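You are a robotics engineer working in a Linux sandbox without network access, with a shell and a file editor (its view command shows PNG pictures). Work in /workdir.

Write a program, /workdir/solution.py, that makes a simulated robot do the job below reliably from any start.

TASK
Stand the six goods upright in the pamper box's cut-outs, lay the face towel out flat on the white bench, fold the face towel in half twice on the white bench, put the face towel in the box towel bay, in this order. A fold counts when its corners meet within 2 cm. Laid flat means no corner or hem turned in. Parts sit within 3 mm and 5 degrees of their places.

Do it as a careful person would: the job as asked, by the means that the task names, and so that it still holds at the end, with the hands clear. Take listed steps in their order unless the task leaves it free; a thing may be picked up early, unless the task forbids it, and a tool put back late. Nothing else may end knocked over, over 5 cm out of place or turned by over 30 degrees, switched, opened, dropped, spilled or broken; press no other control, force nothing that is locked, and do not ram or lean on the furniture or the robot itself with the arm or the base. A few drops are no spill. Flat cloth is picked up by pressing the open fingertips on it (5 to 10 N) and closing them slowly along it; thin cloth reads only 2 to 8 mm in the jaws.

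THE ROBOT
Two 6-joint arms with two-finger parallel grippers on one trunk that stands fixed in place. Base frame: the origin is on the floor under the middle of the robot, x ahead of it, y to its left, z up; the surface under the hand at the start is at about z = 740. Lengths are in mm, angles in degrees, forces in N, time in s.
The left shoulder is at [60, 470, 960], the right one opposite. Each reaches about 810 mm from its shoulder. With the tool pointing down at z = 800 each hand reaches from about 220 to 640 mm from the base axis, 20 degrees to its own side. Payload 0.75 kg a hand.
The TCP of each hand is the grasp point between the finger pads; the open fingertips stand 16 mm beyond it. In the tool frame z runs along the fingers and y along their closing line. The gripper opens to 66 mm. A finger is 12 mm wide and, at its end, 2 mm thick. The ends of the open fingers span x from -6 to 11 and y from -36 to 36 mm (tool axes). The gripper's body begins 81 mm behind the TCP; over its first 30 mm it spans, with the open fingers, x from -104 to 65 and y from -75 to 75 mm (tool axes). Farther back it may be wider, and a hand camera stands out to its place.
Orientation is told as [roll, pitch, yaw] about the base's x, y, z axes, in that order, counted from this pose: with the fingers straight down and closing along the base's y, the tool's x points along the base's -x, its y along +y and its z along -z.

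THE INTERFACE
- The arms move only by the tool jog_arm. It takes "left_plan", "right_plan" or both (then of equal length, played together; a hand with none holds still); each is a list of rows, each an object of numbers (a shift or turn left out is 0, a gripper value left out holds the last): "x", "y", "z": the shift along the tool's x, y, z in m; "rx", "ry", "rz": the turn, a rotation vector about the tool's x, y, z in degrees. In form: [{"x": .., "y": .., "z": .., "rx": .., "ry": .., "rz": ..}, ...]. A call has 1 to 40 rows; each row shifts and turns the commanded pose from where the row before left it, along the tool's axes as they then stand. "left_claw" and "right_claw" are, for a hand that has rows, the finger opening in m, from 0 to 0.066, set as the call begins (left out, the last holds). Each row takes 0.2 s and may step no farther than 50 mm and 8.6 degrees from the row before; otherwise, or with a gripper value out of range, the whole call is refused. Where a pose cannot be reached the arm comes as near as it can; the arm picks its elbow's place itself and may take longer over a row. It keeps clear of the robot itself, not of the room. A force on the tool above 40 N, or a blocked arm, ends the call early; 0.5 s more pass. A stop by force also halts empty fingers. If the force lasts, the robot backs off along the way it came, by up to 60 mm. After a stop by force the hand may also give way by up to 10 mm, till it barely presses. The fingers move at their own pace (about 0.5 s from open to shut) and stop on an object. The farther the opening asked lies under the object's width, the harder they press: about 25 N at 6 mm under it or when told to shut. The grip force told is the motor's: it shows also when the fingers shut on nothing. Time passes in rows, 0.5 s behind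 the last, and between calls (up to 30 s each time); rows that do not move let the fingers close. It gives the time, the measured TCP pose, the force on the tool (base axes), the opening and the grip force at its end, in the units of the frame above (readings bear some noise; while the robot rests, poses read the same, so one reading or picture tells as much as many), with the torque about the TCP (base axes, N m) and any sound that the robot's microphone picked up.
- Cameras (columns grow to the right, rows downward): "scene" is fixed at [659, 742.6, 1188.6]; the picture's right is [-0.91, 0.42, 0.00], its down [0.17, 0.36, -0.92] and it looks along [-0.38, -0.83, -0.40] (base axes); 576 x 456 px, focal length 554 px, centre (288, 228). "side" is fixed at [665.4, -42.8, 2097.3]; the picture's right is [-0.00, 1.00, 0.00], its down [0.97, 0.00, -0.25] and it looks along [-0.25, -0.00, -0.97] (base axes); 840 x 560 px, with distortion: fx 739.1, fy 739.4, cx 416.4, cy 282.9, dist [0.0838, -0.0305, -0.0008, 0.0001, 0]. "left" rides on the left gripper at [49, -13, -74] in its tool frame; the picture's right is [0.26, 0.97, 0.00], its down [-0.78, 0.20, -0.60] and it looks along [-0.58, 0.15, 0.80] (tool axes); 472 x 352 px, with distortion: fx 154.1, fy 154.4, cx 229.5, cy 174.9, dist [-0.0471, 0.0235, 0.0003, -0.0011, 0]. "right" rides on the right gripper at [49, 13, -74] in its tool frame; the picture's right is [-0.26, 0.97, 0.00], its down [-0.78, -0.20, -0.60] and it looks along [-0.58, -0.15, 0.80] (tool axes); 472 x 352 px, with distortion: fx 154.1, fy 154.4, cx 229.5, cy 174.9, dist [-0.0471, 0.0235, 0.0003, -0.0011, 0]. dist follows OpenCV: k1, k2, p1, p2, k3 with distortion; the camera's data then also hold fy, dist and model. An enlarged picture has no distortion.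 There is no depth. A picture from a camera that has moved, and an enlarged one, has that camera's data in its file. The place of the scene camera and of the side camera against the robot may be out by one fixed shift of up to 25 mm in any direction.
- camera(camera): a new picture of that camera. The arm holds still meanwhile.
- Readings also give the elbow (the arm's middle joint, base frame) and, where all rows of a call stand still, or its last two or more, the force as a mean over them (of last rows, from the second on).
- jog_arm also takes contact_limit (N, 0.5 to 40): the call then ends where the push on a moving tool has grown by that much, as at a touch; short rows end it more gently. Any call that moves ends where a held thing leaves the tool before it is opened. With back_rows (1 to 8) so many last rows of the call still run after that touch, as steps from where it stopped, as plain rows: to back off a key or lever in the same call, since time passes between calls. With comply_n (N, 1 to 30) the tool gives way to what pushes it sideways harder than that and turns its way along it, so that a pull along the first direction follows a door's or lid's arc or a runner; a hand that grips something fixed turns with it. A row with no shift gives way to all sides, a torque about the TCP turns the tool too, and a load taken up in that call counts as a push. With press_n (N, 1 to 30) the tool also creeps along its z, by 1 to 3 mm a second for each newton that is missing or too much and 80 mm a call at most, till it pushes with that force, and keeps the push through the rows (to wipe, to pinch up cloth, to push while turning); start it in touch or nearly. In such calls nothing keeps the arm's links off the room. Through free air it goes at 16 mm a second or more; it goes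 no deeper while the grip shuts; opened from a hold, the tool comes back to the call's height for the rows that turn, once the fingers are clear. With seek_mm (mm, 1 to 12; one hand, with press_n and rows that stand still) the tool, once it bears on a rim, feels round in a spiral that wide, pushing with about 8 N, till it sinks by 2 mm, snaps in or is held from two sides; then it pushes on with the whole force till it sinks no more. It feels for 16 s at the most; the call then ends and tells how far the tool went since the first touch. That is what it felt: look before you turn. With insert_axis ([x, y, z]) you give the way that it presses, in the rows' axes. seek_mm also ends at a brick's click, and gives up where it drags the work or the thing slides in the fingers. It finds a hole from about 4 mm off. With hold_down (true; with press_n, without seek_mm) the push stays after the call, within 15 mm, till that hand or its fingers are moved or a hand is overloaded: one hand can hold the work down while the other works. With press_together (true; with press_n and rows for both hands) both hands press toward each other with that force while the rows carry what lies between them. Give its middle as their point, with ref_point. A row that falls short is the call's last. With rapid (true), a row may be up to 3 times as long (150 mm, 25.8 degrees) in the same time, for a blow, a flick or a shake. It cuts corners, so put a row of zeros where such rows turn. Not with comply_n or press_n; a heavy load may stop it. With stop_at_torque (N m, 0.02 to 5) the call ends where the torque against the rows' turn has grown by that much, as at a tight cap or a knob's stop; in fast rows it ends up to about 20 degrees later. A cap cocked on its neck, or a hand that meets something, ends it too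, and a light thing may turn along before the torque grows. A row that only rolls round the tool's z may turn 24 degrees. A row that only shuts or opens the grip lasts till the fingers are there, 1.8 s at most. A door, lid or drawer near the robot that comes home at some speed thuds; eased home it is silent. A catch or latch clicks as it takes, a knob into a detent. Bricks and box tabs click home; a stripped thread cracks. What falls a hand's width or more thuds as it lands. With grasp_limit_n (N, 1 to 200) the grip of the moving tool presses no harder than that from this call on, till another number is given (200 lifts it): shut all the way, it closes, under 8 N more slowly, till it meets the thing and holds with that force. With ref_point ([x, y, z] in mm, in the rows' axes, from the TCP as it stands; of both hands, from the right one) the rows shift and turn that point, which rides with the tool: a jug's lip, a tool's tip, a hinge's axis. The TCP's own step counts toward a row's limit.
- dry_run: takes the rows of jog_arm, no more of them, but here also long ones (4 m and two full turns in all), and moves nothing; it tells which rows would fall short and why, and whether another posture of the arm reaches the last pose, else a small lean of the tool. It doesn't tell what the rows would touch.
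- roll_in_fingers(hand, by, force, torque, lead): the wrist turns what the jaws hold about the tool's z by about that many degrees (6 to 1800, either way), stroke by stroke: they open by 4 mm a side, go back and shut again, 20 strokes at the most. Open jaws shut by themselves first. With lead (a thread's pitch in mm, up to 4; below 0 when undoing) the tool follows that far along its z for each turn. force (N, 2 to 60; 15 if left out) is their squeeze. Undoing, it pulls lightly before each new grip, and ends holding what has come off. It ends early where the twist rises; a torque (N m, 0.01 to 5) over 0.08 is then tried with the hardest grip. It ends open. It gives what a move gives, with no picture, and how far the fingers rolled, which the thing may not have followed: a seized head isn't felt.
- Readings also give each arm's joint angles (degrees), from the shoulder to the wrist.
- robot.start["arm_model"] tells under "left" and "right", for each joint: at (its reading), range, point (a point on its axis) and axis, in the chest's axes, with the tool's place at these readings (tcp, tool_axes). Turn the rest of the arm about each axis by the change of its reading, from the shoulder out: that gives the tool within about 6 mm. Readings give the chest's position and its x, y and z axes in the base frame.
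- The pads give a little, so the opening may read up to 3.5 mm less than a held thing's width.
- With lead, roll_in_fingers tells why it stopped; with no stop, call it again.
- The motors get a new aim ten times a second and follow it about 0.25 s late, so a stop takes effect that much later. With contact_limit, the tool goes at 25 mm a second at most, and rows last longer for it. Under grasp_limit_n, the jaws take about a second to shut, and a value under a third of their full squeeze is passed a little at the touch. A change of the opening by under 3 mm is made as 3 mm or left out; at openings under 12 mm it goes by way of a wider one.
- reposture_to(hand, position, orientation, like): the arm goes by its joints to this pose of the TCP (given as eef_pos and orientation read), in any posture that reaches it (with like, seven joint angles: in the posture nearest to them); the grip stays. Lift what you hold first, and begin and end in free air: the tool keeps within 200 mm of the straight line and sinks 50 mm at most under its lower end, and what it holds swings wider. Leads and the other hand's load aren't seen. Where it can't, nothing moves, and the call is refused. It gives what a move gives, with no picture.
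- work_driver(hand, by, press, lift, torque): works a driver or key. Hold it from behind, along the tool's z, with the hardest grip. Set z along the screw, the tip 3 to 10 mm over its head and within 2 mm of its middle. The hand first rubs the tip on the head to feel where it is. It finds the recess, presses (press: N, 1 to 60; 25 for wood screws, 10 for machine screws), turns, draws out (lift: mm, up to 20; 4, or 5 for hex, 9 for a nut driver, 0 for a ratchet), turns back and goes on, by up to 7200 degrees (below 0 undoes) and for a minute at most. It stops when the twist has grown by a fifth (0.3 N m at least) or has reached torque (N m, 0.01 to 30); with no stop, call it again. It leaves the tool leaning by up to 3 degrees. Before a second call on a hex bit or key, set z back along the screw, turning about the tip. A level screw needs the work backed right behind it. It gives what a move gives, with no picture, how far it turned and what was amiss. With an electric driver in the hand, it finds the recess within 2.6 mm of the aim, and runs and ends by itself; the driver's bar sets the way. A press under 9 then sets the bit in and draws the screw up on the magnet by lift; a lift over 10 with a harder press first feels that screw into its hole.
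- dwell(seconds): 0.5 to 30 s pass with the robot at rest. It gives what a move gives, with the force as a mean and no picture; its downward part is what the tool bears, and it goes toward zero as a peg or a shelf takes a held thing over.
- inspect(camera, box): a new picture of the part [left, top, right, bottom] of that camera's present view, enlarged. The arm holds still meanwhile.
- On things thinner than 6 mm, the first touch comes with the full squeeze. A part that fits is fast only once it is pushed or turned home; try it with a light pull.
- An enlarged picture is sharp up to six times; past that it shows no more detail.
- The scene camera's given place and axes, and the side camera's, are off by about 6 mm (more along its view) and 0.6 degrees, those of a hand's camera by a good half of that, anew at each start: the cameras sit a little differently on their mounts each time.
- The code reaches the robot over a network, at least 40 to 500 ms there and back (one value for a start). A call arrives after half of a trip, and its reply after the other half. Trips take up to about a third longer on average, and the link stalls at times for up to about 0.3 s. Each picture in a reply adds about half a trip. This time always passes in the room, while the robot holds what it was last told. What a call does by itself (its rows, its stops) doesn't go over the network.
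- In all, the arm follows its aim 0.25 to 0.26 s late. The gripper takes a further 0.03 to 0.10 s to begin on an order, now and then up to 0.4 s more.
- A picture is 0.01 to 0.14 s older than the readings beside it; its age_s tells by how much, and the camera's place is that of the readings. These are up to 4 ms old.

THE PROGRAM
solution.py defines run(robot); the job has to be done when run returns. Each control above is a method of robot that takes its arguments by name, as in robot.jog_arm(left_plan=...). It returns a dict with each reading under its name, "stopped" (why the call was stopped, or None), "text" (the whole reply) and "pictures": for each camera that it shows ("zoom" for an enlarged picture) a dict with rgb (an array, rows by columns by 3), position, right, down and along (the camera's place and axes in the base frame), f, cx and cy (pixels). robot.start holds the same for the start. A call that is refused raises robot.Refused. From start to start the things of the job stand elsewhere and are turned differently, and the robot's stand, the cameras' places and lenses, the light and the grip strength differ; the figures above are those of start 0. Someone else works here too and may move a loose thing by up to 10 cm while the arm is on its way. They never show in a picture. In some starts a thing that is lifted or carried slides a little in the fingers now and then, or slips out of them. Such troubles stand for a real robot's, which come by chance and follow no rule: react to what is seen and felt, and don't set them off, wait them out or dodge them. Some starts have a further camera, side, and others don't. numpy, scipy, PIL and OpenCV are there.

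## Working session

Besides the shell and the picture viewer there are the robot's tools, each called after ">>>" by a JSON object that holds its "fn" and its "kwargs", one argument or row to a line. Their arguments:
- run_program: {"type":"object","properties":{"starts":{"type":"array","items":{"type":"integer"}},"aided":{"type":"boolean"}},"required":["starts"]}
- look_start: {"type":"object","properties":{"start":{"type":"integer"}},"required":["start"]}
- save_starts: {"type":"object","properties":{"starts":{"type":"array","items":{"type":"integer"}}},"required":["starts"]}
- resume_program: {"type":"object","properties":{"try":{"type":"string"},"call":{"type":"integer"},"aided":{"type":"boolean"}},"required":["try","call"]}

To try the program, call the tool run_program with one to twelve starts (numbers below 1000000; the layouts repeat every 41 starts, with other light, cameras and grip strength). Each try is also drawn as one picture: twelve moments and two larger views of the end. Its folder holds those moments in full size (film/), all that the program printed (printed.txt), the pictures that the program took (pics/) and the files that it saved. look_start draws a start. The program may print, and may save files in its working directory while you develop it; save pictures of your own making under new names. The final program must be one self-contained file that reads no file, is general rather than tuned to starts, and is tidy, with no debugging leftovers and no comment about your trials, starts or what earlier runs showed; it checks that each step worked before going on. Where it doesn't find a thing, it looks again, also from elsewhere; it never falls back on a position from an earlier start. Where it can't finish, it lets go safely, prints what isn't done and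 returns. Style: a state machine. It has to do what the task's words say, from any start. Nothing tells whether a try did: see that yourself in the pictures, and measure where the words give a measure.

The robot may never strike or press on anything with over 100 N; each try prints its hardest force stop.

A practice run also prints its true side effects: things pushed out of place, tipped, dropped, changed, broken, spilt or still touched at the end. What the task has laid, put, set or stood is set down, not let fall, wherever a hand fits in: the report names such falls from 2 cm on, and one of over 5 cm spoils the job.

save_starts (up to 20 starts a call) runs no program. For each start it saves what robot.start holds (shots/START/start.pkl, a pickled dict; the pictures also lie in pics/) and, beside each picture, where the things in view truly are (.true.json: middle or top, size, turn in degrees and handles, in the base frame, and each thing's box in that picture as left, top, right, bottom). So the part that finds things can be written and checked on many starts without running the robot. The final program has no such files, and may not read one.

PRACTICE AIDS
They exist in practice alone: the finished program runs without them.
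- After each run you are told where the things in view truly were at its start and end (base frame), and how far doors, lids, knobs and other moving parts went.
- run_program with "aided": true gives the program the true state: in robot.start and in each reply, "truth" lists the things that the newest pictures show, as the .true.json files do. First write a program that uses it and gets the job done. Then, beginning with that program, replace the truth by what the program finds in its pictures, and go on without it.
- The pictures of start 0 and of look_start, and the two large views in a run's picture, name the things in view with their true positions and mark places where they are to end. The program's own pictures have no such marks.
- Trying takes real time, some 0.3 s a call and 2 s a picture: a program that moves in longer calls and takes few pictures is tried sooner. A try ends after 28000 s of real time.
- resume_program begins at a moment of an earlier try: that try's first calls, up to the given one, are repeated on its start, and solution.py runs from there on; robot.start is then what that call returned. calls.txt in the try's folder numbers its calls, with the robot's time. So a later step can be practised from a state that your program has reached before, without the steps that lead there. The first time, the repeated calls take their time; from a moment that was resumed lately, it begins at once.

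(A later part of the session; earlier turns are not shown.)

```bash
cd /workdir && for p in 17:364 21:352 30:487 0:409; do s=${p%:*}; c=${p#*:}; echo s$s; awk -v c=$c '$1>=c && $1<=c+19' runs/069_start$s/log.txt | grep -vE "jaws $|==|shape|creases|towel" | sed 's/| T .*top [0-9.]*//' | cut -c12-190; done; grep -h STOPPED runs/069*/log.txt | cut -c1-120
```

```text
s17
orner left 3 [271.06 75.42 740.0] [0.22 -2.44 0.0]
orner right 0 [279.88 -70.39 740.0] [-2.11 5.04 0.0]
efore 1 ERR(right,left) [4.8 14.52] [-5.1 7.68]
own ('left', '[-1.1 -0.66 0.19]', '[0.7 0.5 8.8]') ('right', '[-2.42 -4.09 -0.09]', '[-5.9 -11.6 17.1]')
aws [36.5 38.0] [-20.89 8.86 4.14] [-16.27 -13.13 4.05] 
aws [16.5 17.1] [-8.44 1.41 3.17] [-4.71 -2.98 2.39] 
aws [3.8 2.3] [0.65 -3.54 4.54] [3.4 4.48 3.36] 
aws [3.8 2.3] [0.75 -3.74 4.54] [3.5 4.58 3.46] 
inched [[3.8 25.8] [2.3 31.0]] 
ite [21.84 -26.25] [28.51 27.63]
s21
orner left 3 [267.79 80.67 740.0] [1.48 -0.68 0.0]
orner right 0 [282.29 -67.69 740.0] [-0.57 -1.38 0.0]
efore 1 ERR(right,left) [-0.08 11.05] [-5.73 3.49]
own ('left', '[0.03 2.92 -0.68]', '[-5.8 11.7 16.8]') ('right', '[-0.87 0.05 -0.39]', '[0.5 -1.7 9.6]')
TOPPED stopped in row 3 (left hand): the force on the tool passed its limit at 40 N (the readings are from after the stop); the commanded pose is now the measured one
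aws [49.6 37.0] [-23.67 15.0 4.4] [-24.04 -16.95 3.37] 
aws [17.2 16.9] [-5.16 0.48 6.26] [-2.81 -0.15 7.87] 
aws [0.0 5.8] [1.52 -2.77 4.27] [2.69 5.07 7.26] 
aws [0.0 5.8] [1.75 -2.98 4.37] [2.89 5.27 7.36] 
inched [[0.0 12.2] [5.8 3.0]] 
s30
orner left 3 [262.8 65.09 740.0] [1.92 -5.44 0.0]
orner right 0 [295.7 -76.14 740.0] [3.94 -5.79 0.0]
efore 1 ERR(right,left) [-2.54 10.47] [-7.49 4.11]
own ('left', '[-0.55 0.78 -0.31]', '[-0.7 4.1 13.8]') ('right', '[-2.38 -3.46 -1.38]', '[-4.2 -6.4 9.4]')
aws [37.8 36.2] [-24.95 10.93 3.46] [-13.23 -12.84 3.31] 
aws [15.4 17.0] [-5.73 1.61 2.62] [-6.04 -4.5 2.78] 
aws [3.5 2.6] [2.22 -3.54 3.56] [0.2 2.8 3.48] 
aws [3.5 2.6] [2.25 -3.53 3.55] [0.3 2.9 3.58] 
inched [[3.5 33.2] [2.6 18.0]] 
ite [24.2 -25.34] [24.19 27.33]
orner left 2 [567.03 115.27 740.0] [9.25 1.4 0.0]
orner right 1 [586.66 -30.46 740.0] [4.66 -1.8 0.0]
ver [-25.84 -16.66 29.33] [-26.74 17.67 28.1] 
old2 8  ERR(right,left) [6.51 3.11] [-0.71 2.12]
s0
orner left 3 [268.63 71.54 740.0] [1.04 -0.97 0.0]
orner right 0 [291.19 -72.3 740.0] [1.32 -2.44 0.0]
efore 1 ERR(right,left) [-3.14 15.5] [-11.55 4.44]
own ('left', '[-1.27 0.62 0.98]', '[-2.1 4.0 10.1]') ('right', '[0.98 -1.61 0.52]', '[-2.9 -6.3 12.5]')
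aws [39.2 37.8] [-25.96 11.92 4.61] [-15.36 -14.23 3.87] 
aws [17.3 16.7] [-8.11 1.93 3.81] [-4.2 -2.57 3.25] 
aws [4.3 3.0] [0.96 -4.02 4.87] [2.29 4.13 4.06] 
aws [4.3 3.0] [1.18 -4.13 4.88] [2.27 4.21 4.05] 
inched [[4.3 25.0] [3.0 24.9]] 
ite [22.78 -26.14] [26.65 28.02]
orner left 2 [566.2 116.71 740.0] [5.78 9.14 0.0]
orner right 1 [589.68 -27.49 740.0] [-0.51 5.58 0.0]
ver [-24.34 -15.63 31.75] [-25.75 16.5 28.31] 
old2 8  SPREAD 12.2 2:[0.0 0.0] 3:[8.0 7.0] 0:[4.0 8.0] 1:[-1.0 12.0] z [ 3. 15. 20. 24.]
360   767 STOPPED stopped in row 3 (left hand): the force on the tool passed its limit at 40 N (the readings are from af
382   821 STOPPED stopped in row 3 (right hand): the force on the tool passed its limit at 40 N (the readings are from a
399   750 STOPPED stopped in row 3 (right hand): the force on the tool passed its limit at 40 N (the readings are from a
233   397 STOPPED stopped in row 1 (right hand): the force on the tool passed its limit at 40 N (the readings are from a
514  1055 STOPPED stopped in row 1 (right hand): the held thing left the tool; the commanded pose is now the measured on
150   256 STOPPED stopped in row 5 (right hand): the held thing left the tool; the commanded pose is now the measured on
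343   891 STOPPED stopped in row 21 (left hand): the held thing left the tool; the commanded pose is now the measured on
```

```bash
cd /workdir && f() { awk -v a=$2 -v b=$3 '/^--/{n=substr($1,3)+0} n>=a&&n<=b&&/contact_force|gripper_width/{printf "%s%s ", (/left_contact/?"\n"n" ":""), substr($0,index($0,":")+1)}' runs/069_start$1/replies.txt; echo; }; f 21 359 363; f 21 381 385; f 23 398 402; f 0 416 420; f 13 489 493; f 0 338 341; f 13 535 540; grep -h -A3 "^--36[0-3] " runs/069_start21/calls.txt | head -3
```

```text
359  [-5.8, 11.7, 16.8]  56.3  [0.5, -1.7, 9.6]  56.2 
360  [3.6, -2.0, 2.8]  49.6  [2.4, 3.6, 3.8]  37.0 
361  [-3.9, 6.1, 4.4]  17.2  [-6.3, -6.5, 4.6]  16.9 
362  [-5.3, 6.7, 3.3]  0.0  [-6.3, -7.0, 3.4]  5.8 
363  [-4.7, 6.2, 3.8]  0.0  [-5.2, -7.3, 2.8]  5.8 

381  [-0.7, 3.1, 9.5]  56.2  [-3.6, -7.2, 11.8]  56.2 
382  [-0.4, 1.7, 6.1]  37.3  [0.5, -2.1, 5.8]  37.7 
383  [-3.1, 6.8, 3.5]  16.9  [-6.1, -5.2, 3.3]  16.6 
384  [-6.2, 7.4, 3.6]  3.5  [-3.5, -3.4, 3.1]  4.1 
385  [-5.0, 6.9, 3.1]  3.5  [-4.7, -4.0, 3.6]  4.1 

398  [3.6, 0.0, -1.0]  65.9  [-6.1, -7.0, 18.3]  65.5 
399  [2.0, -0.6, 0.3]  65.9  [1.6, 1.7, 2.2]  42.9 
400  [1.1, 0.1, 0.6]  65.9  [-5.8, -5.3, 6.8]  18.3 
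401  [1.8, -0.6, -0.3]  65.9  [-6.7, -6.5, 8.3]  8.6 
402  [1.5, -0.4, 0.2]  65.9  [-5.5, -7.7, 7.8]  8.6 

416  [-2.1, 4.0, 10.1]  55.6  [-2.9, -6.3, 12.5]  56.2 
417  [-14.2, 22.0, 23.6]  39.2  [-8.2, -14.4, 16.0]  37.8 
418  [-4.6, 5.7, 7.5]  17.3  [-5.1, -5.8, 6.8]  16.7 
419  [-5.4, 6.6, 9.9]  4.3  [-3.9, -5.3, 8.6]  3.0 
420  [-4.9, 7.1, 9.9]  4.3  [-5.3, -5.8, 8.0]  3.0 

489  [-1.6, 4.4, 8.9]  56.1  [-3.2, -4.6, 10.9]  56.1 
490  [-4.2, 6.8, 4.0]  36.0  [-14.3, -23.1, 24.0]  38.4 
491  [-5.7, 7.6, 5.8]  17.1  [-5.6, -6.6, 6.9]  16.4 
492  [-5.6, 8.0, 8.5]  3.7  [-5.4, -8.3, 10.9]  4.0 
493  [-5.3, 8.2, 8.4]  3.7  [-6.8, -7.2, 10.5]  4.0 

338  [0.0, -0.2, 8.4]  49.7  [-4.3, -6.3, 12.6]  49.4 
339  [-0.8, -1.7, 8.5]  4.1  [-0.5, 0.3, 9.0]  3.2 
340  [8.2, -8.3, -4.1]  3.5  [7.9, 8.5, -3.8]  3.0 

535  [2.5, 0.0, -0.6]  65.7  [-10.6, -11.5, 12.6]  43.4 
536  [1.6, -0.8, -0.9]  65.7  [-7.0, -7.0, 10.7]  18.6 
537  [2.8, -0.4, -0.4]  65.7  [-6.2, -7.2, 14.8]  8.7 
538  [1.9, -0.8, -0.8]  65.7  [-6.4, -7.7, 15.0]  8.7 
539  [2.9, -0.7, 0.3]  65.7  [-11.1, -14.8, -6.0]  8.1 
540  [2.3, -0.1, -0.8]  65.7  [9.7, 4.2, 0.9]  7.8 
```

```bash
cd /workdir && ls && wc -l src/*.py exp/*.py && cat build.sh && cat src/80_towel.py
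```

```text
build.sh
c0.py
c1.py
c2.py
cy.sh
d1.py
d10.py
d11.py
d12.py
d13.py
d14.py
d2.py
d3.py
d4.py
d5.py
d6.py
d7.py
d8.py
d9.py
dbg
dev.py
e1.py
ed.py
exp
f2.py
fit0.py
fm.py
h0.py
hv.py
jaws.py
kin0.py
kin1.py
lat.py
lay.py
lay0.py
lib.py
mont.py
off.py
pics
rd.py
runs
sh2.sh
shots
show.sh
sm.py
snaps.py
solution.py
spr.py
src
src_050
src_051
src_068
src_069
st.py
start0
sum.py
t1.py
t10.py
t11.py
t2.py
t3.py
t5.py
t6.py
t7.py
t8.py
t9.py
v.sh
vw.py
    10 src/00_head.py
   280 src/10_arm.py
   179 src/20_shapes.py
   130 src/30_view.py
   209 src/40_find.py
   115 src/45_cloth.py
    99 src/50_rig.py
   151 src/60_plan.py
   439 src/70_goods.py
   412 src/80_towel.py
    68 src/90_job.py
    83 exp/core0.py
    70 exp/cyc.py
    19 exp/e1.py
    21 exp/e2.py
    28 exp/e3.py
    18 exp/e4.py
    56 exp/e5.py
    23 exp/e6.py
    16 exp/e7.py
    11 exp/g1.py
   117 exp/hook.py
    12 exp/log.py
     3 exp/p.py
     6 exp/r.py
    19 exp/sq.py
    82 exp/st.py
    17 exp/t1.py
    19 exp/t2.py
    19 exp/t3.py
    14 exp/t4.py
    47 exp/tw.py
  2792 total
#!/bin/sh
# build.sh final -> tidy solution.py ; build.sh [extra.py ...] -> solution.py with logging
cd /workdir
python3 - "$@" <<'P'
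import glob,sys,re
parts=[open(f).read().strip('\n') for f in sorted(glob.glob('src/*.py'))]
s=parts[0]+'\n\n'+'\n\n\n'.join(parts[1:])+'\n'
lg=open('exp/log.py').read()
open('lib.py','w').write(s+lg+'\n_CLK[0]=-1\n')
if sys.argv[1:]==['final']: s=re.sub(r'(?m)^\s*log\(.*\n','',s) if False else ''.join(l for l in s.splitlines(True) if not l.lstrip().startswith('log('))
else:
    s+='\n\n'+lg+open('exp/hook.py').read()
    for f in sys.argv[1:]: s+='\n\n'+open(f).read()
open('solution.py','w').write(s)
compile(s,'solution.py','exec')
P
# ------------------------------------------------------------------ the towel

MIDLINE = 20.0


def hanging(arm, x, z, half, way, least=0):
    """The pose in which a hand holds its end of a hem that runs from left to right and is to go this way along x."""
    return arm.reaching([x, MIDLINE + arm.side * half, z], -arm.side * (90 + 45 * way), least)


def laying_way(tips):
    """Which way along x to lay the towel down so that it keeps its upper face up."""
    return 1 if np.cross(tips[1].place - tips[0].place, toward(tips[0].inward) + toward(tips[1].inward))[2] < 0 else -1


def pair_routes(arms, tips):
    """Each hand's poses from rest to a pinch across its tip and on to hanging, or None if they can't be gone."""
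    options, way = [], laying_way(tips)
    for arm, tip, other in zip(arms, tips, tips[::-1]):
        spot, routes = tip.place + 20 * toward(tip.inward) + UP * 2, []
        for lean in (0, 10, -10, 20):
            T = tips_at(spot, tip.inward, lean, tip.inward)
            beside = shifted(T, 50 * unit(tip.place - other.place) + UP * 110)
            if spot[0] > 255 and min(arm.ease(T), arm.ease(shifted(T, UP * 110))) > 1:
                lifted = hanging(arm, 450, 1080, 120, way, 20 * (way < 0))
                routes.append((lean ** 2 / 15, [resting(arm), beside, shifted(T, UP * 110), T, shifted(T, UP * 90), lifted]))
        options.append(routes)
    for left, right in sorted(product(*options), key=lambda pair: pair[0][0] + pair[1][0]):
        routes = dict(zip(arms, (left[1], right[1])))
        if room_along(routes) > 8:
            return routes
    return None


def backed_off(T):
    """The poses by which the open fingers leave the cloth."""
    return [shifted(T @ pose([0, 0, -30]), UP * rise) for rise in (0, 70)]


def fold_pose(arm, corners, folds, lean, share):
    """A hand's pose on the arc from its near corner to the far one, where the fingers lean back toward the fold."""
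    near, far = corners[[3, 2] if arm.side > 0 else [0, 1]]
    ahead = unit(corners[1] + corners[2] - corners[0] - corners[3])
    left = np.cross(UP, ahead)
    bite, short, inside, rise = PAR["fold"][folds][arm.name]
    lean = share * lean - (1 - share) * PAR["lean0"][folds]
    start = near + bite * (ahead - left * arm.side) + UP * 2
    end = far - short * ahead - inside * arm.side * left + UP * rise
    place = start + (end - start) * (1 - np.cos(np.pi * share)) / 2 + UP * 75 * np.sin(np.pi * share)
    facing = heading(ahead) + arm.side * (70 * share - 125)
    slant = (22 * share + folds * (15 - 7 * share)) * toward(facing) + lean * toward(facing - 90 * arm.side)
    return tips_at(place, facing + 180 * folds, np.linalg.norm(slant), heading(slant))


def peeking(arm, corners, folds):
    """The pose at the top of the arc from which a hand sees its far corner past the fingers."""
    ahead, place = heading(corners[1] - corners[0]), apply(fold_pose(arm, corners, folds, 0, 0.5), FINGERTIPS)
    return tips_at(place, ahead + arm.side * (107 if folds else -100), 20, ahead - 68 * arm.side)


def stow_route(arm, box):
    """How to lay the folded towel, which hangs by a corner, along a diagonal of the bay: (worth, side, poses)."""
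    middle, options = apply(box, BAY_MIDDLE), []
    goods = [(good, box @ good.seat) for good in GOODS]
    for way, side, lean in product(yaw_of(box) + np.array([45, 135]), (-90, 90), (40, 32, 24, 16)):
        course = [(55, 235, 0), (50, 170, 0), (5, 135, 0.3), (-42, 80, 0.75), (-PAR["end3"], PAR["rise3"] + lean / 2, 1)]
        route = [tips_at(middle + along * toward(way) + UP * rise, way + side, lean * share, way) for along, rise, share in course]
        ease = arm.ease_along(route + backed_off(route[-1]))
        points = apply(route[-1], hand_points(PAR['open3']))
        room = min(clearance(points, [(BOX, box), *goods]) * 3, points[:, 0].min() - 205)
        options.append((min(ease, room, 4) * 10 + lean + min(ease, 15) / 2 - side / 45, side, route))
    return max(options, key=first)


class Folding:
    """The states that lay the towel out, fold it and put it away. Each gives the next state."""

    def see_towel(self, count):
        """Find the towel, first where it was last; keeps its outline and gives so many close views of it."""
        for place in [self.towel_place, *([x, y, BENCH] for y in (400, 100, -200) for x in (380, 600))]:
            place = np.array(place, float)
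            wide = level(Chart(place[:2] - 200, place[:2] + 201, 50).spots.reshape(-1, 2), BENCH)
            try:
                rough = Outline(self.views_of(wide, 1, 1040), place, 420)
            except Trouble:
                continue
            if rough.area > 5000:
                break
        else:
            raise Trouble("the towel is not to be seen")
        views = []
        for more in (count, 2, 2):
            rim = rough.points[::20]
            views += self.views_of(np.vstack([rim + 25 * unit(rim - rough.middle), (rim + rough.middle)[::3] / 2]), more, 960)
            rough = self.outline = Outline(views, rough.middle, 280)
            self.towel_place = rough.middle
            log("towel", rough.middle, rough.area / SIDE ** 2, rough.sure.mean(), len(views))
            if rough.sure.mean() > 0.97:
                return views
        raise Trouble("the towel's outline is not to be seen all round")

    def see_corner(self, arm, corners, k, z=BENCH + 3):
        """Where the towel's edges meet near one of its expected corners, in a new view from where the hand is."""
        corner = corners[k]
        ways = [unit(corners[other % 4] - corner) for other in (k - 1, k + 1)]
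        view = self.rig.look(arm, corner + level(oblong(150, 150), 0))
        outline = Outline([view], corner, 100, z)
        found = crossing(*[outline.line(corner + 15 * way, corner + 65 * way, 24) for way in ways])
        log("corner", arm.name, k, found, found - corner)
        return found

    def lower(self, holds, opening, press=0.3):
        """Set the open fingertips down at {arm: pose}."""
        rig = self.rig
        rig.travel({arm: shifted(T, UP * 50) for arm, T in holds.items()}, BENCH + 110, claws=dict.fromkeys(holds, opening))
        rig.move({arm: [shifted(T, UP * 16)] for arm, T in holds.items()}, 10)
        for arm in holds:
            arm.learn(0.7)
        rig.move({arm: [T] for arm, T in holds.items()}, 6, press=press)
        log("down", *[(arm.name, _fmt(arm.tips - apply(T, FINGERTIPS)), _fmt(arm.force)) for arm, T in holds.items()])
        if any(np.linalg.norm(arm.tips - apply(T, FINGERTIPS)) > 25 for arm, T in holds.items()):
            raise Trouble("the fingers did not get down to the towel")

    def pinch(self, holds, opening, press=0.3, sweep=0.0):
        """Pinch up the cloth at {arm: pose}; with sweep the outer finger comes to the inner one, which holds the layers down."""
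        def opened(T, share):
            outward = T[:3, 1] * np.sign(T[:3, 1] @ (T[:3, 3] - self.outline.middle))
            return shifted(T, (sweep * at_height(outward, 0) + UP * abs(outward[2])) * share * opening / 2)

        self.lower({arm: opened(T, 1) for arm, T in holds.items()}, opening, press)
        log("jaws", _jaws(holds))
        for share in PAR["steps"] if sweep else (0,):
            aims = {arm: [arm.command(opened(T, share), press)] * 3 for arm, T in holds.items()}
            with suppress(Stopped):
                self.rig.play(aims, dict.fromkeys(holds, opening * share))
            log("jaws", [arm.opening for arm in holds], *[_fmt(arm.tips - apply(T, FINGERTIPS)) for arm, T in holds.items()], _jaws(holds))
        log("pinched", [(arm.opening, arm.squeeze) for arm in holds], _tw())
        self.check_hold(holds)

    def check_hold(self, arms):
        if any(arm.opening < 1.5 for arm in arms):
            raise Trouble("the fingers have no hold of the towel")

    def let_go(self, arms, opening=66):
        self.way_down = None
        self.rig.grip(dict.fromkeys(arms, opening))
        self.rig.move({arm: backed_off(arm.goal) for arm in arms}, 14)

    def inspect_towel(self):
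        """See how the towel lies and go on from there."""
        self.look_again = self.inspect_towel
        self.looks += 1
        if self.looks > PAR["looks"]:
            return self.give_up("the towel would not lie as it should")
        self.views = self.see_towel(2 if self.folds else 4)
        if self.folds == 2:
            return self.bring_quarter if self.misshape(146, 146) < 30 else self.unfold
        if self.folds == 1:
            return self.bring_half if self.misshape(SIDE, 146) < 25 else self.unfold
        self.open_side = 0.0
        return self.bring_flat if self.misshape(SIDE, SIDE) < 40 else self.choose_tips

    def misshape(self, length, width):
        """How far the towel is from a smooth oblong; keeps its corners, the open side running from corner 1 to corner 2."""
        try:
            corners = self.outline.corners()
        except Trouble:
            return np.inf
        sides = (corners + np.roll(corners, -1, 0)) / 2 - corners.mean(0)
        self.corners = corners = np.roll(corners, 1 - np.argmax(unit(sides) @ toward(self.open_side) - np.linalg.norm(sides, axis=1) / 100), 0)
        self.sides = np.linalg.norm(corners - np.roll(corners, -1, 0), axis=1)
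        gaps = np.linalg.norm(self.outline.points - corners[:, None], axis=2).min(1)
        log("shape", self.sides, gaps, self.outline.area / length / width, corners[:, :2], _tw())
        if gaps.max() > (30 if self.folds else 14) or self.outline.area < 0.85 * length * width:
            return np.inf
        log("creases", creases(self.views, corners, BENCH + 6 * 2 ** self.folds, 12 + 8 * self.folds))
        if creases(self.views, corners, BENCH + 6 * 2 ** self.folds, 12 + 8 * self.folds) > 50:
            return np.inf
        self.open_side = heading(corners[2] - corners[1]) - 90
        return abs(self.sides - [width, length, width, length]).max()

    def choose_tips(self):
        """Choose the two tips that are most likely neighbouring corners, and bring them within reach of both hands."""
        arms, middle = self.rig.arms, self.outline.middle
        tips = sorted(find_tips(self.views, middle), key=lambda tip: -tip.merit)[:5]
        tips += [bulge for bulge in self.outline.bulges() if all(np.linalg.norm(bulge.place - tip.place) > 25 for tip in tips)]
        log("tips", *[_fmt([*tip.place[:2], tip.inward, tip.merit]) for tip in tips], _tw())

        def worth(pair):
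            tried = sum(np.linalg.norm(tip.place - place) < 20 for tip in pair for place in self.pinched)
            near = (pair[0].place + pair[1].place)[0] / 2
            return sum(np.log(tip.merit) + np.linalg.norm(tip.place - middle) / 250 for tip in pair) - near / 600 - tried / 2

        pairs = [(a, b) for a, b in permutations(tips, 2) if 120 < np.linalg.norm(a.place - b.place) < SIDE + 30 and a.place[1] > b.place[1] - 40]
        for pair in sorted(pairs, key=worth, reverse=True)[:8]:
            self.routes, self.way = pair_routes(arms, pair), laying_way(pair)
            log("pair", pair[0].place, pair[1].place, bool(self.routes))
            if self.routes:
                self.pinched += [tip.place for tip in pair]
                return self.spread
            between, nearest = (pair[0].place + pair[1].place) / 2, self.outline.points[:, 0].min()
            shifts = [[x, y - between[1], 0] for x in range(-240, 161, 20) for y in range(-60, 161, 20)]
            for shift in sorted(np.array(shifts), key=np.linalg.norm):
                if nearest + shift[0] > min(nearest, max(self.front - 80, 210)) - 1 and all(
                        pair_routes(arms, [tip.moved(pose(shift + slip)) for tip in pair]) for slip in ([8, 8, 0], [8, -8, 0], [-8, 0, 0])):
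                    self.drag(shift + 12 * unit(shift))
                    return self.inspect_towel
        self.drag(np.array([max(self.front + 130, 420), MIDLINE, BENCH]) - middle, 60, 0)
        return self.inspect_towel

    def drag(self, shift, angle=0.0, lead=0.7):
        """Press the open fingertips on the towel, toward its leading side, and slide and turn it as far as one hand can."""
        rig, middle = self.rig, self.outline.middle
        ahead = self.outline.points - middle
        spot = middle + lead * ahead[np.argmax(ahead @ unit(shift) - 2 * abs(np.cross(unit(shift), ahead)[:, 2]))]
        spot[0] = max(spot[0], 262)
        motion = [upright(middle + share * shift, share * angle) @ pose(-middle) for share in np.linspace(0, 1, 7)]
        plans = []
        for arm, facing, lean in product(rig.arms, range(-180, 180, 30), (0, 15, 30)):
            poses = [T @ tips_at(spot, facing, lean, facing) for T in motion]
            fine = np.minimum.accumulate([arm.ease_along([A, B]) > 1 and B[0, 3] > 255 for A, B in zip(poses[:1] + poses, poses)]).sum()
            awkward = abs(wrap(facing + angle / 2 - arm.bearing(spot))) / 500 + arm.distance(spot) / 2000 + lean / 100
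            plans.append((fine - awkward, arm, poses[:fine]))
        _, arm, poses = max(plans, key=first)
        if len(poses) < 2:
            raise Trouble("the towel is out of reach")
        self.touch(arm, poses[0], 66)
        height = UP * (arm.tips[2] - BENCH)
        rig.move({arm: [shifted(T, height) for T in poses[1:]]}, 15, press=0.4)
        log("dragged", arm.name, len(poses), arm.tips - apply(poses[-1], FINGERTIPS), arm.force, _jaws([arm]), _err(toward(0)))
        rig.shift(arm, UP * 80, 14)
        self.towel_place = apply(motion[len(poses) - 1], middle)
        self.open_side += yaw_of(motion[len(poses) - 1])

    def touch(self, arm, T, opening):
        """Come down toward a pose on the towel's ground till the open fingertips bear on the cloth."""
        self.rest(*[other for other in self.rig.arms if other is not arm])
        self.lower({arm: shifted(T, UP * 42)}, opening, 0.5)
        while arm.goal[2, 3] - arm.now[2, 3] > 1 and arm.goal[2, 3] > T[2, 3] + 2:
            self.rig.shift(arm, -UP * 5, 5, press=0.5)
        log("touch", arm.tips[2] - BENCH, arm.force, _jaws([arm]))

    def unfold(self):
        """Pinch the top layer toward the open corner, lift it till the towel hangs open, and lay it down to begin anew."""
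        rig, arm, outline = self.rig, self.rig.right, self.outline
        way = toward(self.open_side - 45 * (self.folds == 2))
        spots = [outline.middle + along * way for along in np.linspace(0.6 * ((outline.points - outline.middle) @ way).max(), 0, 4)]
        plans = []
        for (k, spot), facing, lean in product(enumerate(spots), range(-180, 180, 15), (0, 15)):
            T = tips_at(floor_at(self.box, spot), facing, lean, facing)
            room = clearance(apply(shifted(T, UP * 12), hand_points(50)), self.obstacles())
            if spot[0] > 255 and room > 4 and arm.ease_along([T, shifted(T, UP * 150)]) > 1:
                plans.append((k + lean / 15 + abs(wrap(facing - arm.bearing(spot))) / 100, T))
        if not plans:
            self.drag(np.array([max(self.front + 130, 420), -60, BENCH]) - outline.middle, 0, 0)
            return self.inspect_towel
        T = min(plans, key=first)[1]
        self.touch(arm, T, 50)
        rig.grip({arm: 0})
        log("unfold", arm.opening, _tw())
        self.check_hold([arm])
        near = max(self.front + 60, 340)
        course = [arm.reaching([near + x, -30, z], 40) for x, z in ((170, 1100), (150, 1000), (70, 860), (0, 775))]
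        self.folds, self.stowed, self.look_again = 0, False, self.inspect_towel
        self.towel_place, self.way_down = np.array([near + 130, -30, BENCH]), {arm: course}
        rig.move({arm: [arm.reaching(at_height(arm.tips, 1130), yaw_of(T) + 180), *course]}, 18)
        self.let_go([arm])
        log("unfolded", _snap("laid"))
        return self.inspect_towel

    def spread(self):
        """Lift the towel by two tips, draw it taut between them and lay it down, trailing it over the bench."""
        rig, way = self.rig, self.way
        self.rest()
        rig.move({arm: route[1:3] for arm, route in self.routes.items()}, claws=dict.fromkeys(rig.arms, 50))
        self.pinch({arm: route[3] for arm, route in self.routes.items()}, 50)
        near = max(self.front + 5, 275)
        begin, end = (665, near + 30) if way < 0 else (255, near + SIDE + 5)
        course = [(0, 1025), (0.11, 998), (0.29, 940), (0.58, 845), (0.87, 767), (1, 752)]
        self.towel_place, self.pinched, self.ironed = np.array([near + SIDE / 2, MIDLINE, BENCH]), [], 0
        self.way_down = {arm: [hanging(arm, 450, z, 120, way) for z in (950, 790)] for arm in rig.arms}
        rig.move({arm: route[4:5] for arm, route in self.routes.items()}, 15)
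        rig.move({arm: route[5:] for arm, route in self.routes.items()}, 20)
        for half in range(120, 181, 6):
            rig.move({arm: [hanging(arm, begin, 1050, half, way)] for arm in rig.arms}, 20)
            log("hang", half, rig.left.tips - rig.right.tips, [arm.opening for arm in rig.arms], _tw())
            if 2 * half - (rig.left.tips - rig.right.tips)[1] > 11:
                break
        rig.move({arm: [hanging(arm, begin + share * (end - begin), z, half, way) for share, z in course] for arm in rig.arms}, 20)
        log("lying", way, rig.left.tips, rig.right.tips)
        self.let_go(rig.arms)
        log("laid", _snap("laid"))
        return self.inspect_towel

    def can_fold(self, corners):
        """Whether both hands reach these corners; keeps how far they can lean back at the far ones."""
        near = corners[:, 0].min() - max(self.front, 258)
        for self.lean in (32, 24, 16, 8)[:2 + 2 * (near < 22)]:
            if all(arm.ease(fold_pose(arm, corners, self.folds, self.lean, share)) > 1 for arm in self.rig.arms for share in (0, 0.5, 1)):
                return near > -6
        return False

    def way_to_folding(self):
        return np.array([max(self.front, 258) + 10 - self.corners[:, 0].min(), MIDLINE - self.corners[:, 1].mean(), 0])

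    def bring_flat(self):
        """Draw the last waves out of the towel, and bring it to where both hands can fold it."""
        flat = self.sides.min() > SIDE - 14 and self.outline.area > 0.95 * SIDE ** 2
        if flat and self.can_fold(self.corners):
            return self.fold
        self.ironed += 1
        if abs(self.open_side) > 15 or self.ironed > 3:
            return self.choose_tips
        shift = self.way_to_folding()
        if not flat:
            way = toward(self.open_side + 90 * (self.sides.argmin() % 2))
            shift = way * (SIDE + 8 - self.sides.min()) * (1 if shift @ way > 12 else -1)
        self.drag(shift)
        return self.inspect_towel

    def bring_half(self):
        """Turn the halved towel's open side to the right, and bring it to where both hands can fold it."""
        angle, corners = wrap(-90 - self.open_side), np.roll(self.corners, -1, 0)
        if abs(angle) > 10:
            self.drag(np.array([max(self.front, 258) + 165, MIDLINE, BENCH]) - corners.mean(0), angle, 0)
        elif self.can_fold(corners):
            self.corners = corners
            return self.fold
        else:
            self.drag(self.way_to_folding(), angle / 2, 0.4)
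        return self.inspect_towel

    def fold(self):
        """Carry the two near corners over to the far ones."""
        rig, corners, edges = self.rig, self.corners.copy(), BENCH + 3 + 4 * self.folds
        ahead = heading(corners[1] - corners[0])

        def arc(*tenths):
            return {arm: [fold_pose(arm, corners, self.folds, self.lean, k / 10) for k in tenths] for arm in rig.arms}

        self.rest()
        rig.move({arm: [shifted(T, [0, 120 * arm.side, 180]), shifted(T, UP * 90)] for arm, (T,) in arc(0).items()}, claws=dict.fromkeys(rig.arms, 66))
        corners[[3, 0]] = [self.see_corner(arm, self.corners, k, edges) for arm, k in zip(rig.arms, (3, 0))]
        log("before", self.folds, _err(toward(ahead - 90)))
        self.pinch({arm: T for arm, (T,) in arc(0).items()}, PAR["wide"][self.folds], 0.3, PAR["sweep"][self.folds])
        log("bite", *[_fmt((arm.tips - corners[k]) @ about(2, ahead)[:3, :2]) for arm, k in zip(rig.arms, (3, 0))])
        self.way_down = arc(4, 2, 0)
        rig.move({arm: [*route, peeking(arm, corners, self.folds)] for arm, route in arc(1, 2, 3).items()}, 20)
        self.check_hold(rig.arms)
        log("jaws", _jaws(rig.arms))
        corners[[2, 1]] = [self.see_corner(arm, self.corners, k, edges) for arm, k in zip(rig.arms, (2, 1))]
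        rig.move(arc(7, 8, 9, 10), 14)
        log("jaws", _jaws(rig.arms))
        log("over", *[_fmt((arm.tips - corners[k]) @ about(2, ahead)[:3, :3]) for arm, k in zip(rig.arms, (2, 1))], _snap("over"))
        self.check_hold(rig.arms)
        self.folds += 1
        self.open_side, self.towel_place = ahead, corners.mean(0) + toward(ahead) * SIDE / 4
        self.let_go(rig.arms, PAR["open1"])
        log(f"fold{self.folds}", self.lean, _snap(f"fold{self.folds}"), _err(toward(ahead)))
        return self.inspect_towel

    def bring_quarter(self):
        """Bring the folded towel to where the right hand can lift it by its open corner."""
        shift = np.array([max(self.front + 105, 380), -60, BENCH]) - self.corners.mean(0)
        angle = wrap(-45 - self.open_side)
        if np.linalg.norm(shift) < 40 and abs(angle) < 20:
            return self.stow
        self.drag(shift, angle, 0)
        return self.inspect_towel

    def stow(self):
        """Lift the folded towel by its open corner and lay it into the bay along a diagonal."""
        rig, arm = self.rig, self.rig.right
        self.find_box()
        _, side, route = stow_route(arm, self.box)
        inward = heading(self.corners[3] - self.corners[1])
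        rig.travel({arm: tips_at(self.corners[1] + 10 * toward(inward) + UP * 100, inward + side, 14, inward)}, HIGH, 40, {arm: 66})
        spot = self.see_corner(arm, self.corners, 1, BENCH + 9) + PAR["in3"] * toward(inward) + UP * PAR["z3"]
        log("before stow", _err(toward(inward)))

        def held(along, rise, lean):
            return tips_at(spot + along * toward(inward) + UP * rise, inward + side, lean, inward)

        self.pinch({arm: held(0, 0, PAR["lean3"])}, 66, 0.6, PAR["sweep"][2])
        self.way_down = {arm: [held(70, 160, 0), held(40, 90, 14), held(0, 15, 35)]}
        rig.move({arm: [held(50, 100, 14), held(70, 230, 0)]}, 15)
        self.check_hold([arm])
        log("jaws", _jaws([arm]))
        log("route", side, min(map(arm.ease, route)), 180 - lean_of(route[-1]), _tw())
        rig.move({arm: route[:1]}, 25)
        self.check_hold([arm])
        self.way_down, self.look_again = {arm: route[-2:]}, self.inspect_bay
        self.open_side = heading(route[-1][:3, 3] - route[0][:3, 3]) + 45
        rig.move({arm: route[1:]}, 12)
        log("released", _jaws([arm]), _tw())
        self.let_go([arm], PAR["open3"])
        self.rest(arm)
        log("stowed", _snap("stowed"), _err(toward(0)))
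        return self.inspect_bay

    def inspect_bay(self):
        """See that the towel lies folded inside the bay."""
        self.find_box()
        middle = apply(self.box, BAY_MIDDLE)
        self.views = self.views_of(apply(self.box, level(oblong(220, 220), 20) + BAY_MIDDLE), 3, 960, [self.rig.right])
        self.outline = Outline(self.views, middle, 170, BENCH + 22, -1.05)
        reach = abs(apply(inverse(self.box), self.outline.points) - BAY_MIDDLE)[:, :2].max()
        log("bay", reach, _corner_views(self, middle))
        self.stowed = reach < 102
        if self.stowed and self.misshape(150, 150) < 25 or self.looks > PAR["looks"] - 8:
            return self.return_box
        return self.unfold
```

```bash
cd /workdir && cat src/90_job.py && cat exp/hook.py && cat exp/log.py
```

```text
# ------------------------------------------------------------------ the job


class Job(Packing, Folding):
    """The state machine: each state does one step, checks it and gives the next state."""

    def __init__(self, robot):
        self.rig = Rig(robot)
        self.look_again, self.failure = self.calibrate, None
        self.box = self.home = self.held = self.way_down = None
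        self.loose, self.seated, self.restood, self.pinched = {}, [], set(), []
        self.towel_place, self.open_side = np.array([400.0, 280.0, BENCH]), 0.0
        self.troubles = self.steps = self.looks = self.ironed = self.folds = 0
        self.stowed = False

    def work(self, state):
        while state:
            log("==", state.__name__, _state(self, state))
            self.steps += 1
            try:
                state = state() if self.steps != 300 else self.give_up("the steps go round in circles")
            except (Trouble, self.rig.robot.Refused) as trouble:
                log("TROUBLE", trouble)
                self.troubles += 1
                state = self.recover if self.troubles < PAR["troubles"] else self.give_up(str(trouble))
        self.report()

    def give_up(self, reason):
        """Leave the job: let go, bring the box back and lift the hands away, as far as that works."""
        if self.failure:
            return None
        self.failure, self.troubles = reason, PAR["troubles"] - 4
        self.look_again = self.finish if self.home is None or self.loose else self.return_box
        return self.recover

    def recover(self):
        """Set down what the hands still hold, lift them clear and look again."""
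        rig = self.rig
        way, self.way_down = self.way_down, None
        if way:
            rig.move(way, 15)
        if self.held is not None and rig.right.opening > self.grasp.width - 8:
            return self.put_back
        self.held = None
        rig.grip({arm: min(66, arm.opening + 30) for arm in rig.arms})
        rig.move({arm: [shifted(arm.goal, UP * max(0, 900 - arm.goal[2, 3]))] for arm in rig.arms}, 14)
        rig.resync(*rig.arms)
        return self.look_again

    def finish(self):
        """See that the goods still stand in their cut-outs, and lift the hands away."""
        if not self.failure:
            self.look_again = self.survey
            self.check_seats(self.seated)
        self.rest()
        return None

    def report(self):
        undone = [f"the {good.name} is not in its cut-out" for good in GOODS if good not in self.seated]
        undone += ["the towel is not folded twice"] * (self.folds < 2) + ["the towel is not in the bay"] * (not self.stowed)
        if self.failure:
            print(f"Stopped because {self.failure}.", "Not done: " + "; ".join(undone or ["tidying up"]) + ".")


def run(robot):
    job = Job(robot)
    log("start", _begin(job))
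    job.work(job.calibrate)
import pickle as _pk, io as _io, os as _os
TRUTH={}
class Spy:
    def __init__(s,r): s.r=r;s.start=r.start;s.Refused=r.Refused;s.eat(r.start);_CLK[0]=0
    def eat(s,reply):
        _CLK[0]+=1;_CLK[1]=reply.get('clock',_CLK[1])
        for t in reply.get('truth') or []: TRUTH[t['name'].split()[-1]]=t
        if reply.get('stopped'): log('STOPPED',reply['stopped'])
        with open('replies.txt','a') as f: f.write(f"--{_CLK[0]} "+str(reply.get('text',''))[:1500]+'\n')
        return reply
    def __getattr__(s,n): return lambda **k: s.eat(getattr(s.r,n)(**k))
_init=Rig.__init__
Rig.__init__=lambda self,robot:_init(self,Spy(robot))
_look=Rig.look
def _look2(self,arm,*a,**k):
    v=_look(self,arm,*a,**k)
    with open('views.pkl','ab') as f: _pk.dump(dict(call=_CLK[0],name=arm.name,reading=v.reading,opening=v.opening,offsets=arm.offsets,camera=arm.camera,lens=v.lens.__dict__,png=cv2.imencode('.png',v.rgb)[1],towel=TRUTH.get('towel')),f)
    return v
Rig.look=_look2
_KINDS=('Job','Rig','Arm','Lens','Grasp','View','Outline','Tip','Chart')
def _pack(o):
    if isinstance(o,Good): return ('#good',o.name)
    if isinstance(o,Spy): return None
    if type(o).__name__=='Arm': return ('#arm',o.name)
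    if type(o).__name__ in _KINDS: return ('#obj',type(o).__name__,_pack(o.__dict__))
    if isinstance(o,dict): return ('#dict',[(_pack(k),_pack(v)) for k,v in o.items()])
    if isinstance(o,(list,set,tuple)): return ('#'+type(o).__name__,[_pack(v) for v in o])
    if callable(o): return ('#method',o.__name__)
    return o
def _unpack(o,arms):
    if not isinstance(o,tuple): return o
    k=o[0]
    if k=='#good': return [g for g in GOODS if g.name==o[1]][0]
    if k=='#arm': return arms[o[1]]
    if k=='#method': return ('#m',o[1])
    if k=='#obj':
        x=object.__new__(globals()[o[1]]);x.__dict__.update(_unpack(o[2],arms));return x
    if k=='#dict': return {_unpack(a,arms):_unpack(b,arms) for a,b in o[1]}
    return {'#list':list,'#set':set,'#tuple':tuple}[k](_unpack(v,arms) for v in o[1])
def save_state(job,name):
    with open('states.pkl','ab') as f: _pk.dump((_CLK[0],name,{a.name:_pack(a.__dict__) for a in job.rig.arms},_pack(job)),f)
def load_state(robot,run,call):
    with open(f'/workdir/runs/{run}/states.pkl','rb') as f:
        found=None
        while True:
            try: s=_pk.load(f)
            except EOFError: break
            if s[0]==call and found is None: found=s
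    arms={n:object.__new__(Arm) for n in found[2]}
    for n,a in arms.items(): a.__dict__.update(_unpack(found[2][n],arms))
    job=_unpack(found[3],arms)
    for k,v in list(job.__dict__.items()):
        if isinstance(v,tuple) and v[:1]==('#m',): setattr(job,k,getattr(job,v[1]))
    if robot is not None: job.rig.robot=Spy(robot);_CLK[0]=call
    return job,found[1]
PAR=dict(looks=22,troubles=8,fold=[dict(left=(9,26,9,19),right=(9,27,22,19)),dict(left=(22,25,15,30),right=(24,23,15,30))],lean0=(0,13),wide=(50,56),sweep=(0,1,1),steps=(0.65,0.3,0,0),open1=34,in3=58,z3=2,lean3=20,end3=55,rise3=11,open3=28)
_JOB=[None];_SN={};SNAP=[('scene',)]
def _tw():
    t=TRUTH.get('towel')
    return f"| T {_fmt(t['own_corners']).replace('.0','')} open {t.get('lies_open')} top {t.get('top_z')}" if t else ''
def _err(way):
    t=TRUTH.get('towel')
    if not t: return ''
    c=np.array(t['own_corners']);way=unit(way);d=np.linalg.norm((c[:,None]-c)[...,:2],axis=2);M=np.array([way,np.cross(UP,way)]).T
    if d.max()>150:
        out=[]
        for i in range(4):
            j=np.argsort(d[i])[1]
            if (c[i,2],i)<(c[j,2],j): out.append(((c[i]@M)[1],_fmt((c[j]-c[i])@M)))
        return 'ERR(right,left) '+' '.join(o[1] for o in sorted(out))
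    o=np.argsort(c[:,2]);return f'SPREAD {d.max():.1f} '+' '.join(f'{k}:{_fmt(((c[k]-c[o[0]])@M).round())}' for k in o)+f' z {c[o,2]-740}'
def _snap(tag):
    job=_JOB[0];rig=job.rig;t=TRUTH.get('towel')
    for c in SNAP[0]:
        if (c,) not in _SN:
            try: _SN[(c,)]=rig.robot.start['pictures'][c] if c in rig.robot.start.get('pictures',{}) else rig.robot.camera(camera=c)['pictures'][c]
            except Exception: _SN[(c,)]=None
        p=_SN[(c,)]
        if p is None: continue
        at,size={'hang':([620,25,930],190),'hang3':(rig.right.tips-UP*90,130),'stowed':(apply(job.box,BAY_MIDDLE),130),'laid':(job.towel_place,180),'fold1':(job.towel_place,150),'over':(job.towel_place+[70,0,20],150)}.get(tag,(job.towel_place,110))
        L=Lens(p);px=L.project(apply(inverse(told_pose(p)),np.array(at,float)+[[x*size,y*size,z] for x in(-1,1) for y in(-1,1) for z in((-size,size) if 'hang' in tag else (0,40))]))
        box=[int(v) for v in (*np.clip(px.min(0),0,L.size-40),*np.clip(px.max(0),40,L.size))]
        try: z=rig.robot.inspect(camera=c,box=box)['pictures']['zoom']
        except Exception as e: log('nosnap',e);continue
        _SN['n']=_SN.get('n',0)+1;cv2.imwrite(f"s{_SN['n']:02}_{tag}.jpg",np.asarray(z['rgb'])[:,:,::-1])
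    return _tw()

class _Until(BaseException): pass
UNTIL=None;CAP=1200;_N=[0]
def _begin(job): _JOB[0]=job;return ''
def _state(job,state):
    v=job.__dict__.pop('views',None)
    save_state(job,state.__name__)
    if v is not None: job.views=v
    _N[0]+=1
    if _N[0]>1 and state.__name__==UNTIL: raise _Until()
    if _CLK[1]>CAP and job.folds==0 and not job.failure and state.__name__=='inspect_towel': job.looks=99
    return ''
JAWS=False
def _jaws(arms):
    if not JAWS: return ''
    rig=_JOB[0].rig
    for arm in arms:
        if arm.name not in JAWS: continue
        px=arm.lens.project(apply(inverse(arm.camera),FINGERTIPS+[[0,-55,-25],[0,55,-25],[0,-55,25],[0,55,25]]));c=px.mean(0)
        z=rig.robot.inspect(camera=arm.name,box=[int(c[0]-100),int(c[1]-85),int(c[0]+100),int(min(c[1]+65,350))])['pictures']['zoom']
        _SN['j']=_SN.get('j',0)+1;cv2.imwrite(f"j{_SN['j']:02}_{arm.name}.jpg",np.asarray(z['rgb'])[:,:,::-1])
    return ''

CYCLES=[1]
_ib=Folding.inspect_bay
def inspect_bay(self):
    nxt=_ib(self);CYCLES[0]-=1;log('verdict',nxt.__name__,_err(toward(self.open_side-45)))
    if CYCLES[0]>0 and not self.failure: self.looks=0;return self.unfold
    return self.return_box
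Folding.inspect_bay=inspect_bay
def _corner_views(job,middle): return ''
import time as _t
_LOG=[]
def _fmt(a):
    if isinstance(a,np.ndarray) and a.shape==(4,4): return f'[{a[0,3]:.1f} {a[1,3]:.1f} {a[2,3]:.1f} yaw {yaw_of(a):.1f} lean {lean_of(a):.1f}]'
    if isinstance(a,(np.ndarray,list,tuple)):
        try: return str(np.round(np.array(a,float),2).tolist()).replace(',','')
        except Exception: return str(a)
    return f'{a:.2f}' if isinstance(a,(float,np.floating)) else str(a)
_CLK=[0,0]
def log(*a):
    if _CLK[0]>=0:
        with open('log.txt','a') as f: f.write(f'{_CLK[0]:3} {_CLK[1]:5.0f} '+' '.join(_fmt(x) for x in a)+'\n')
```

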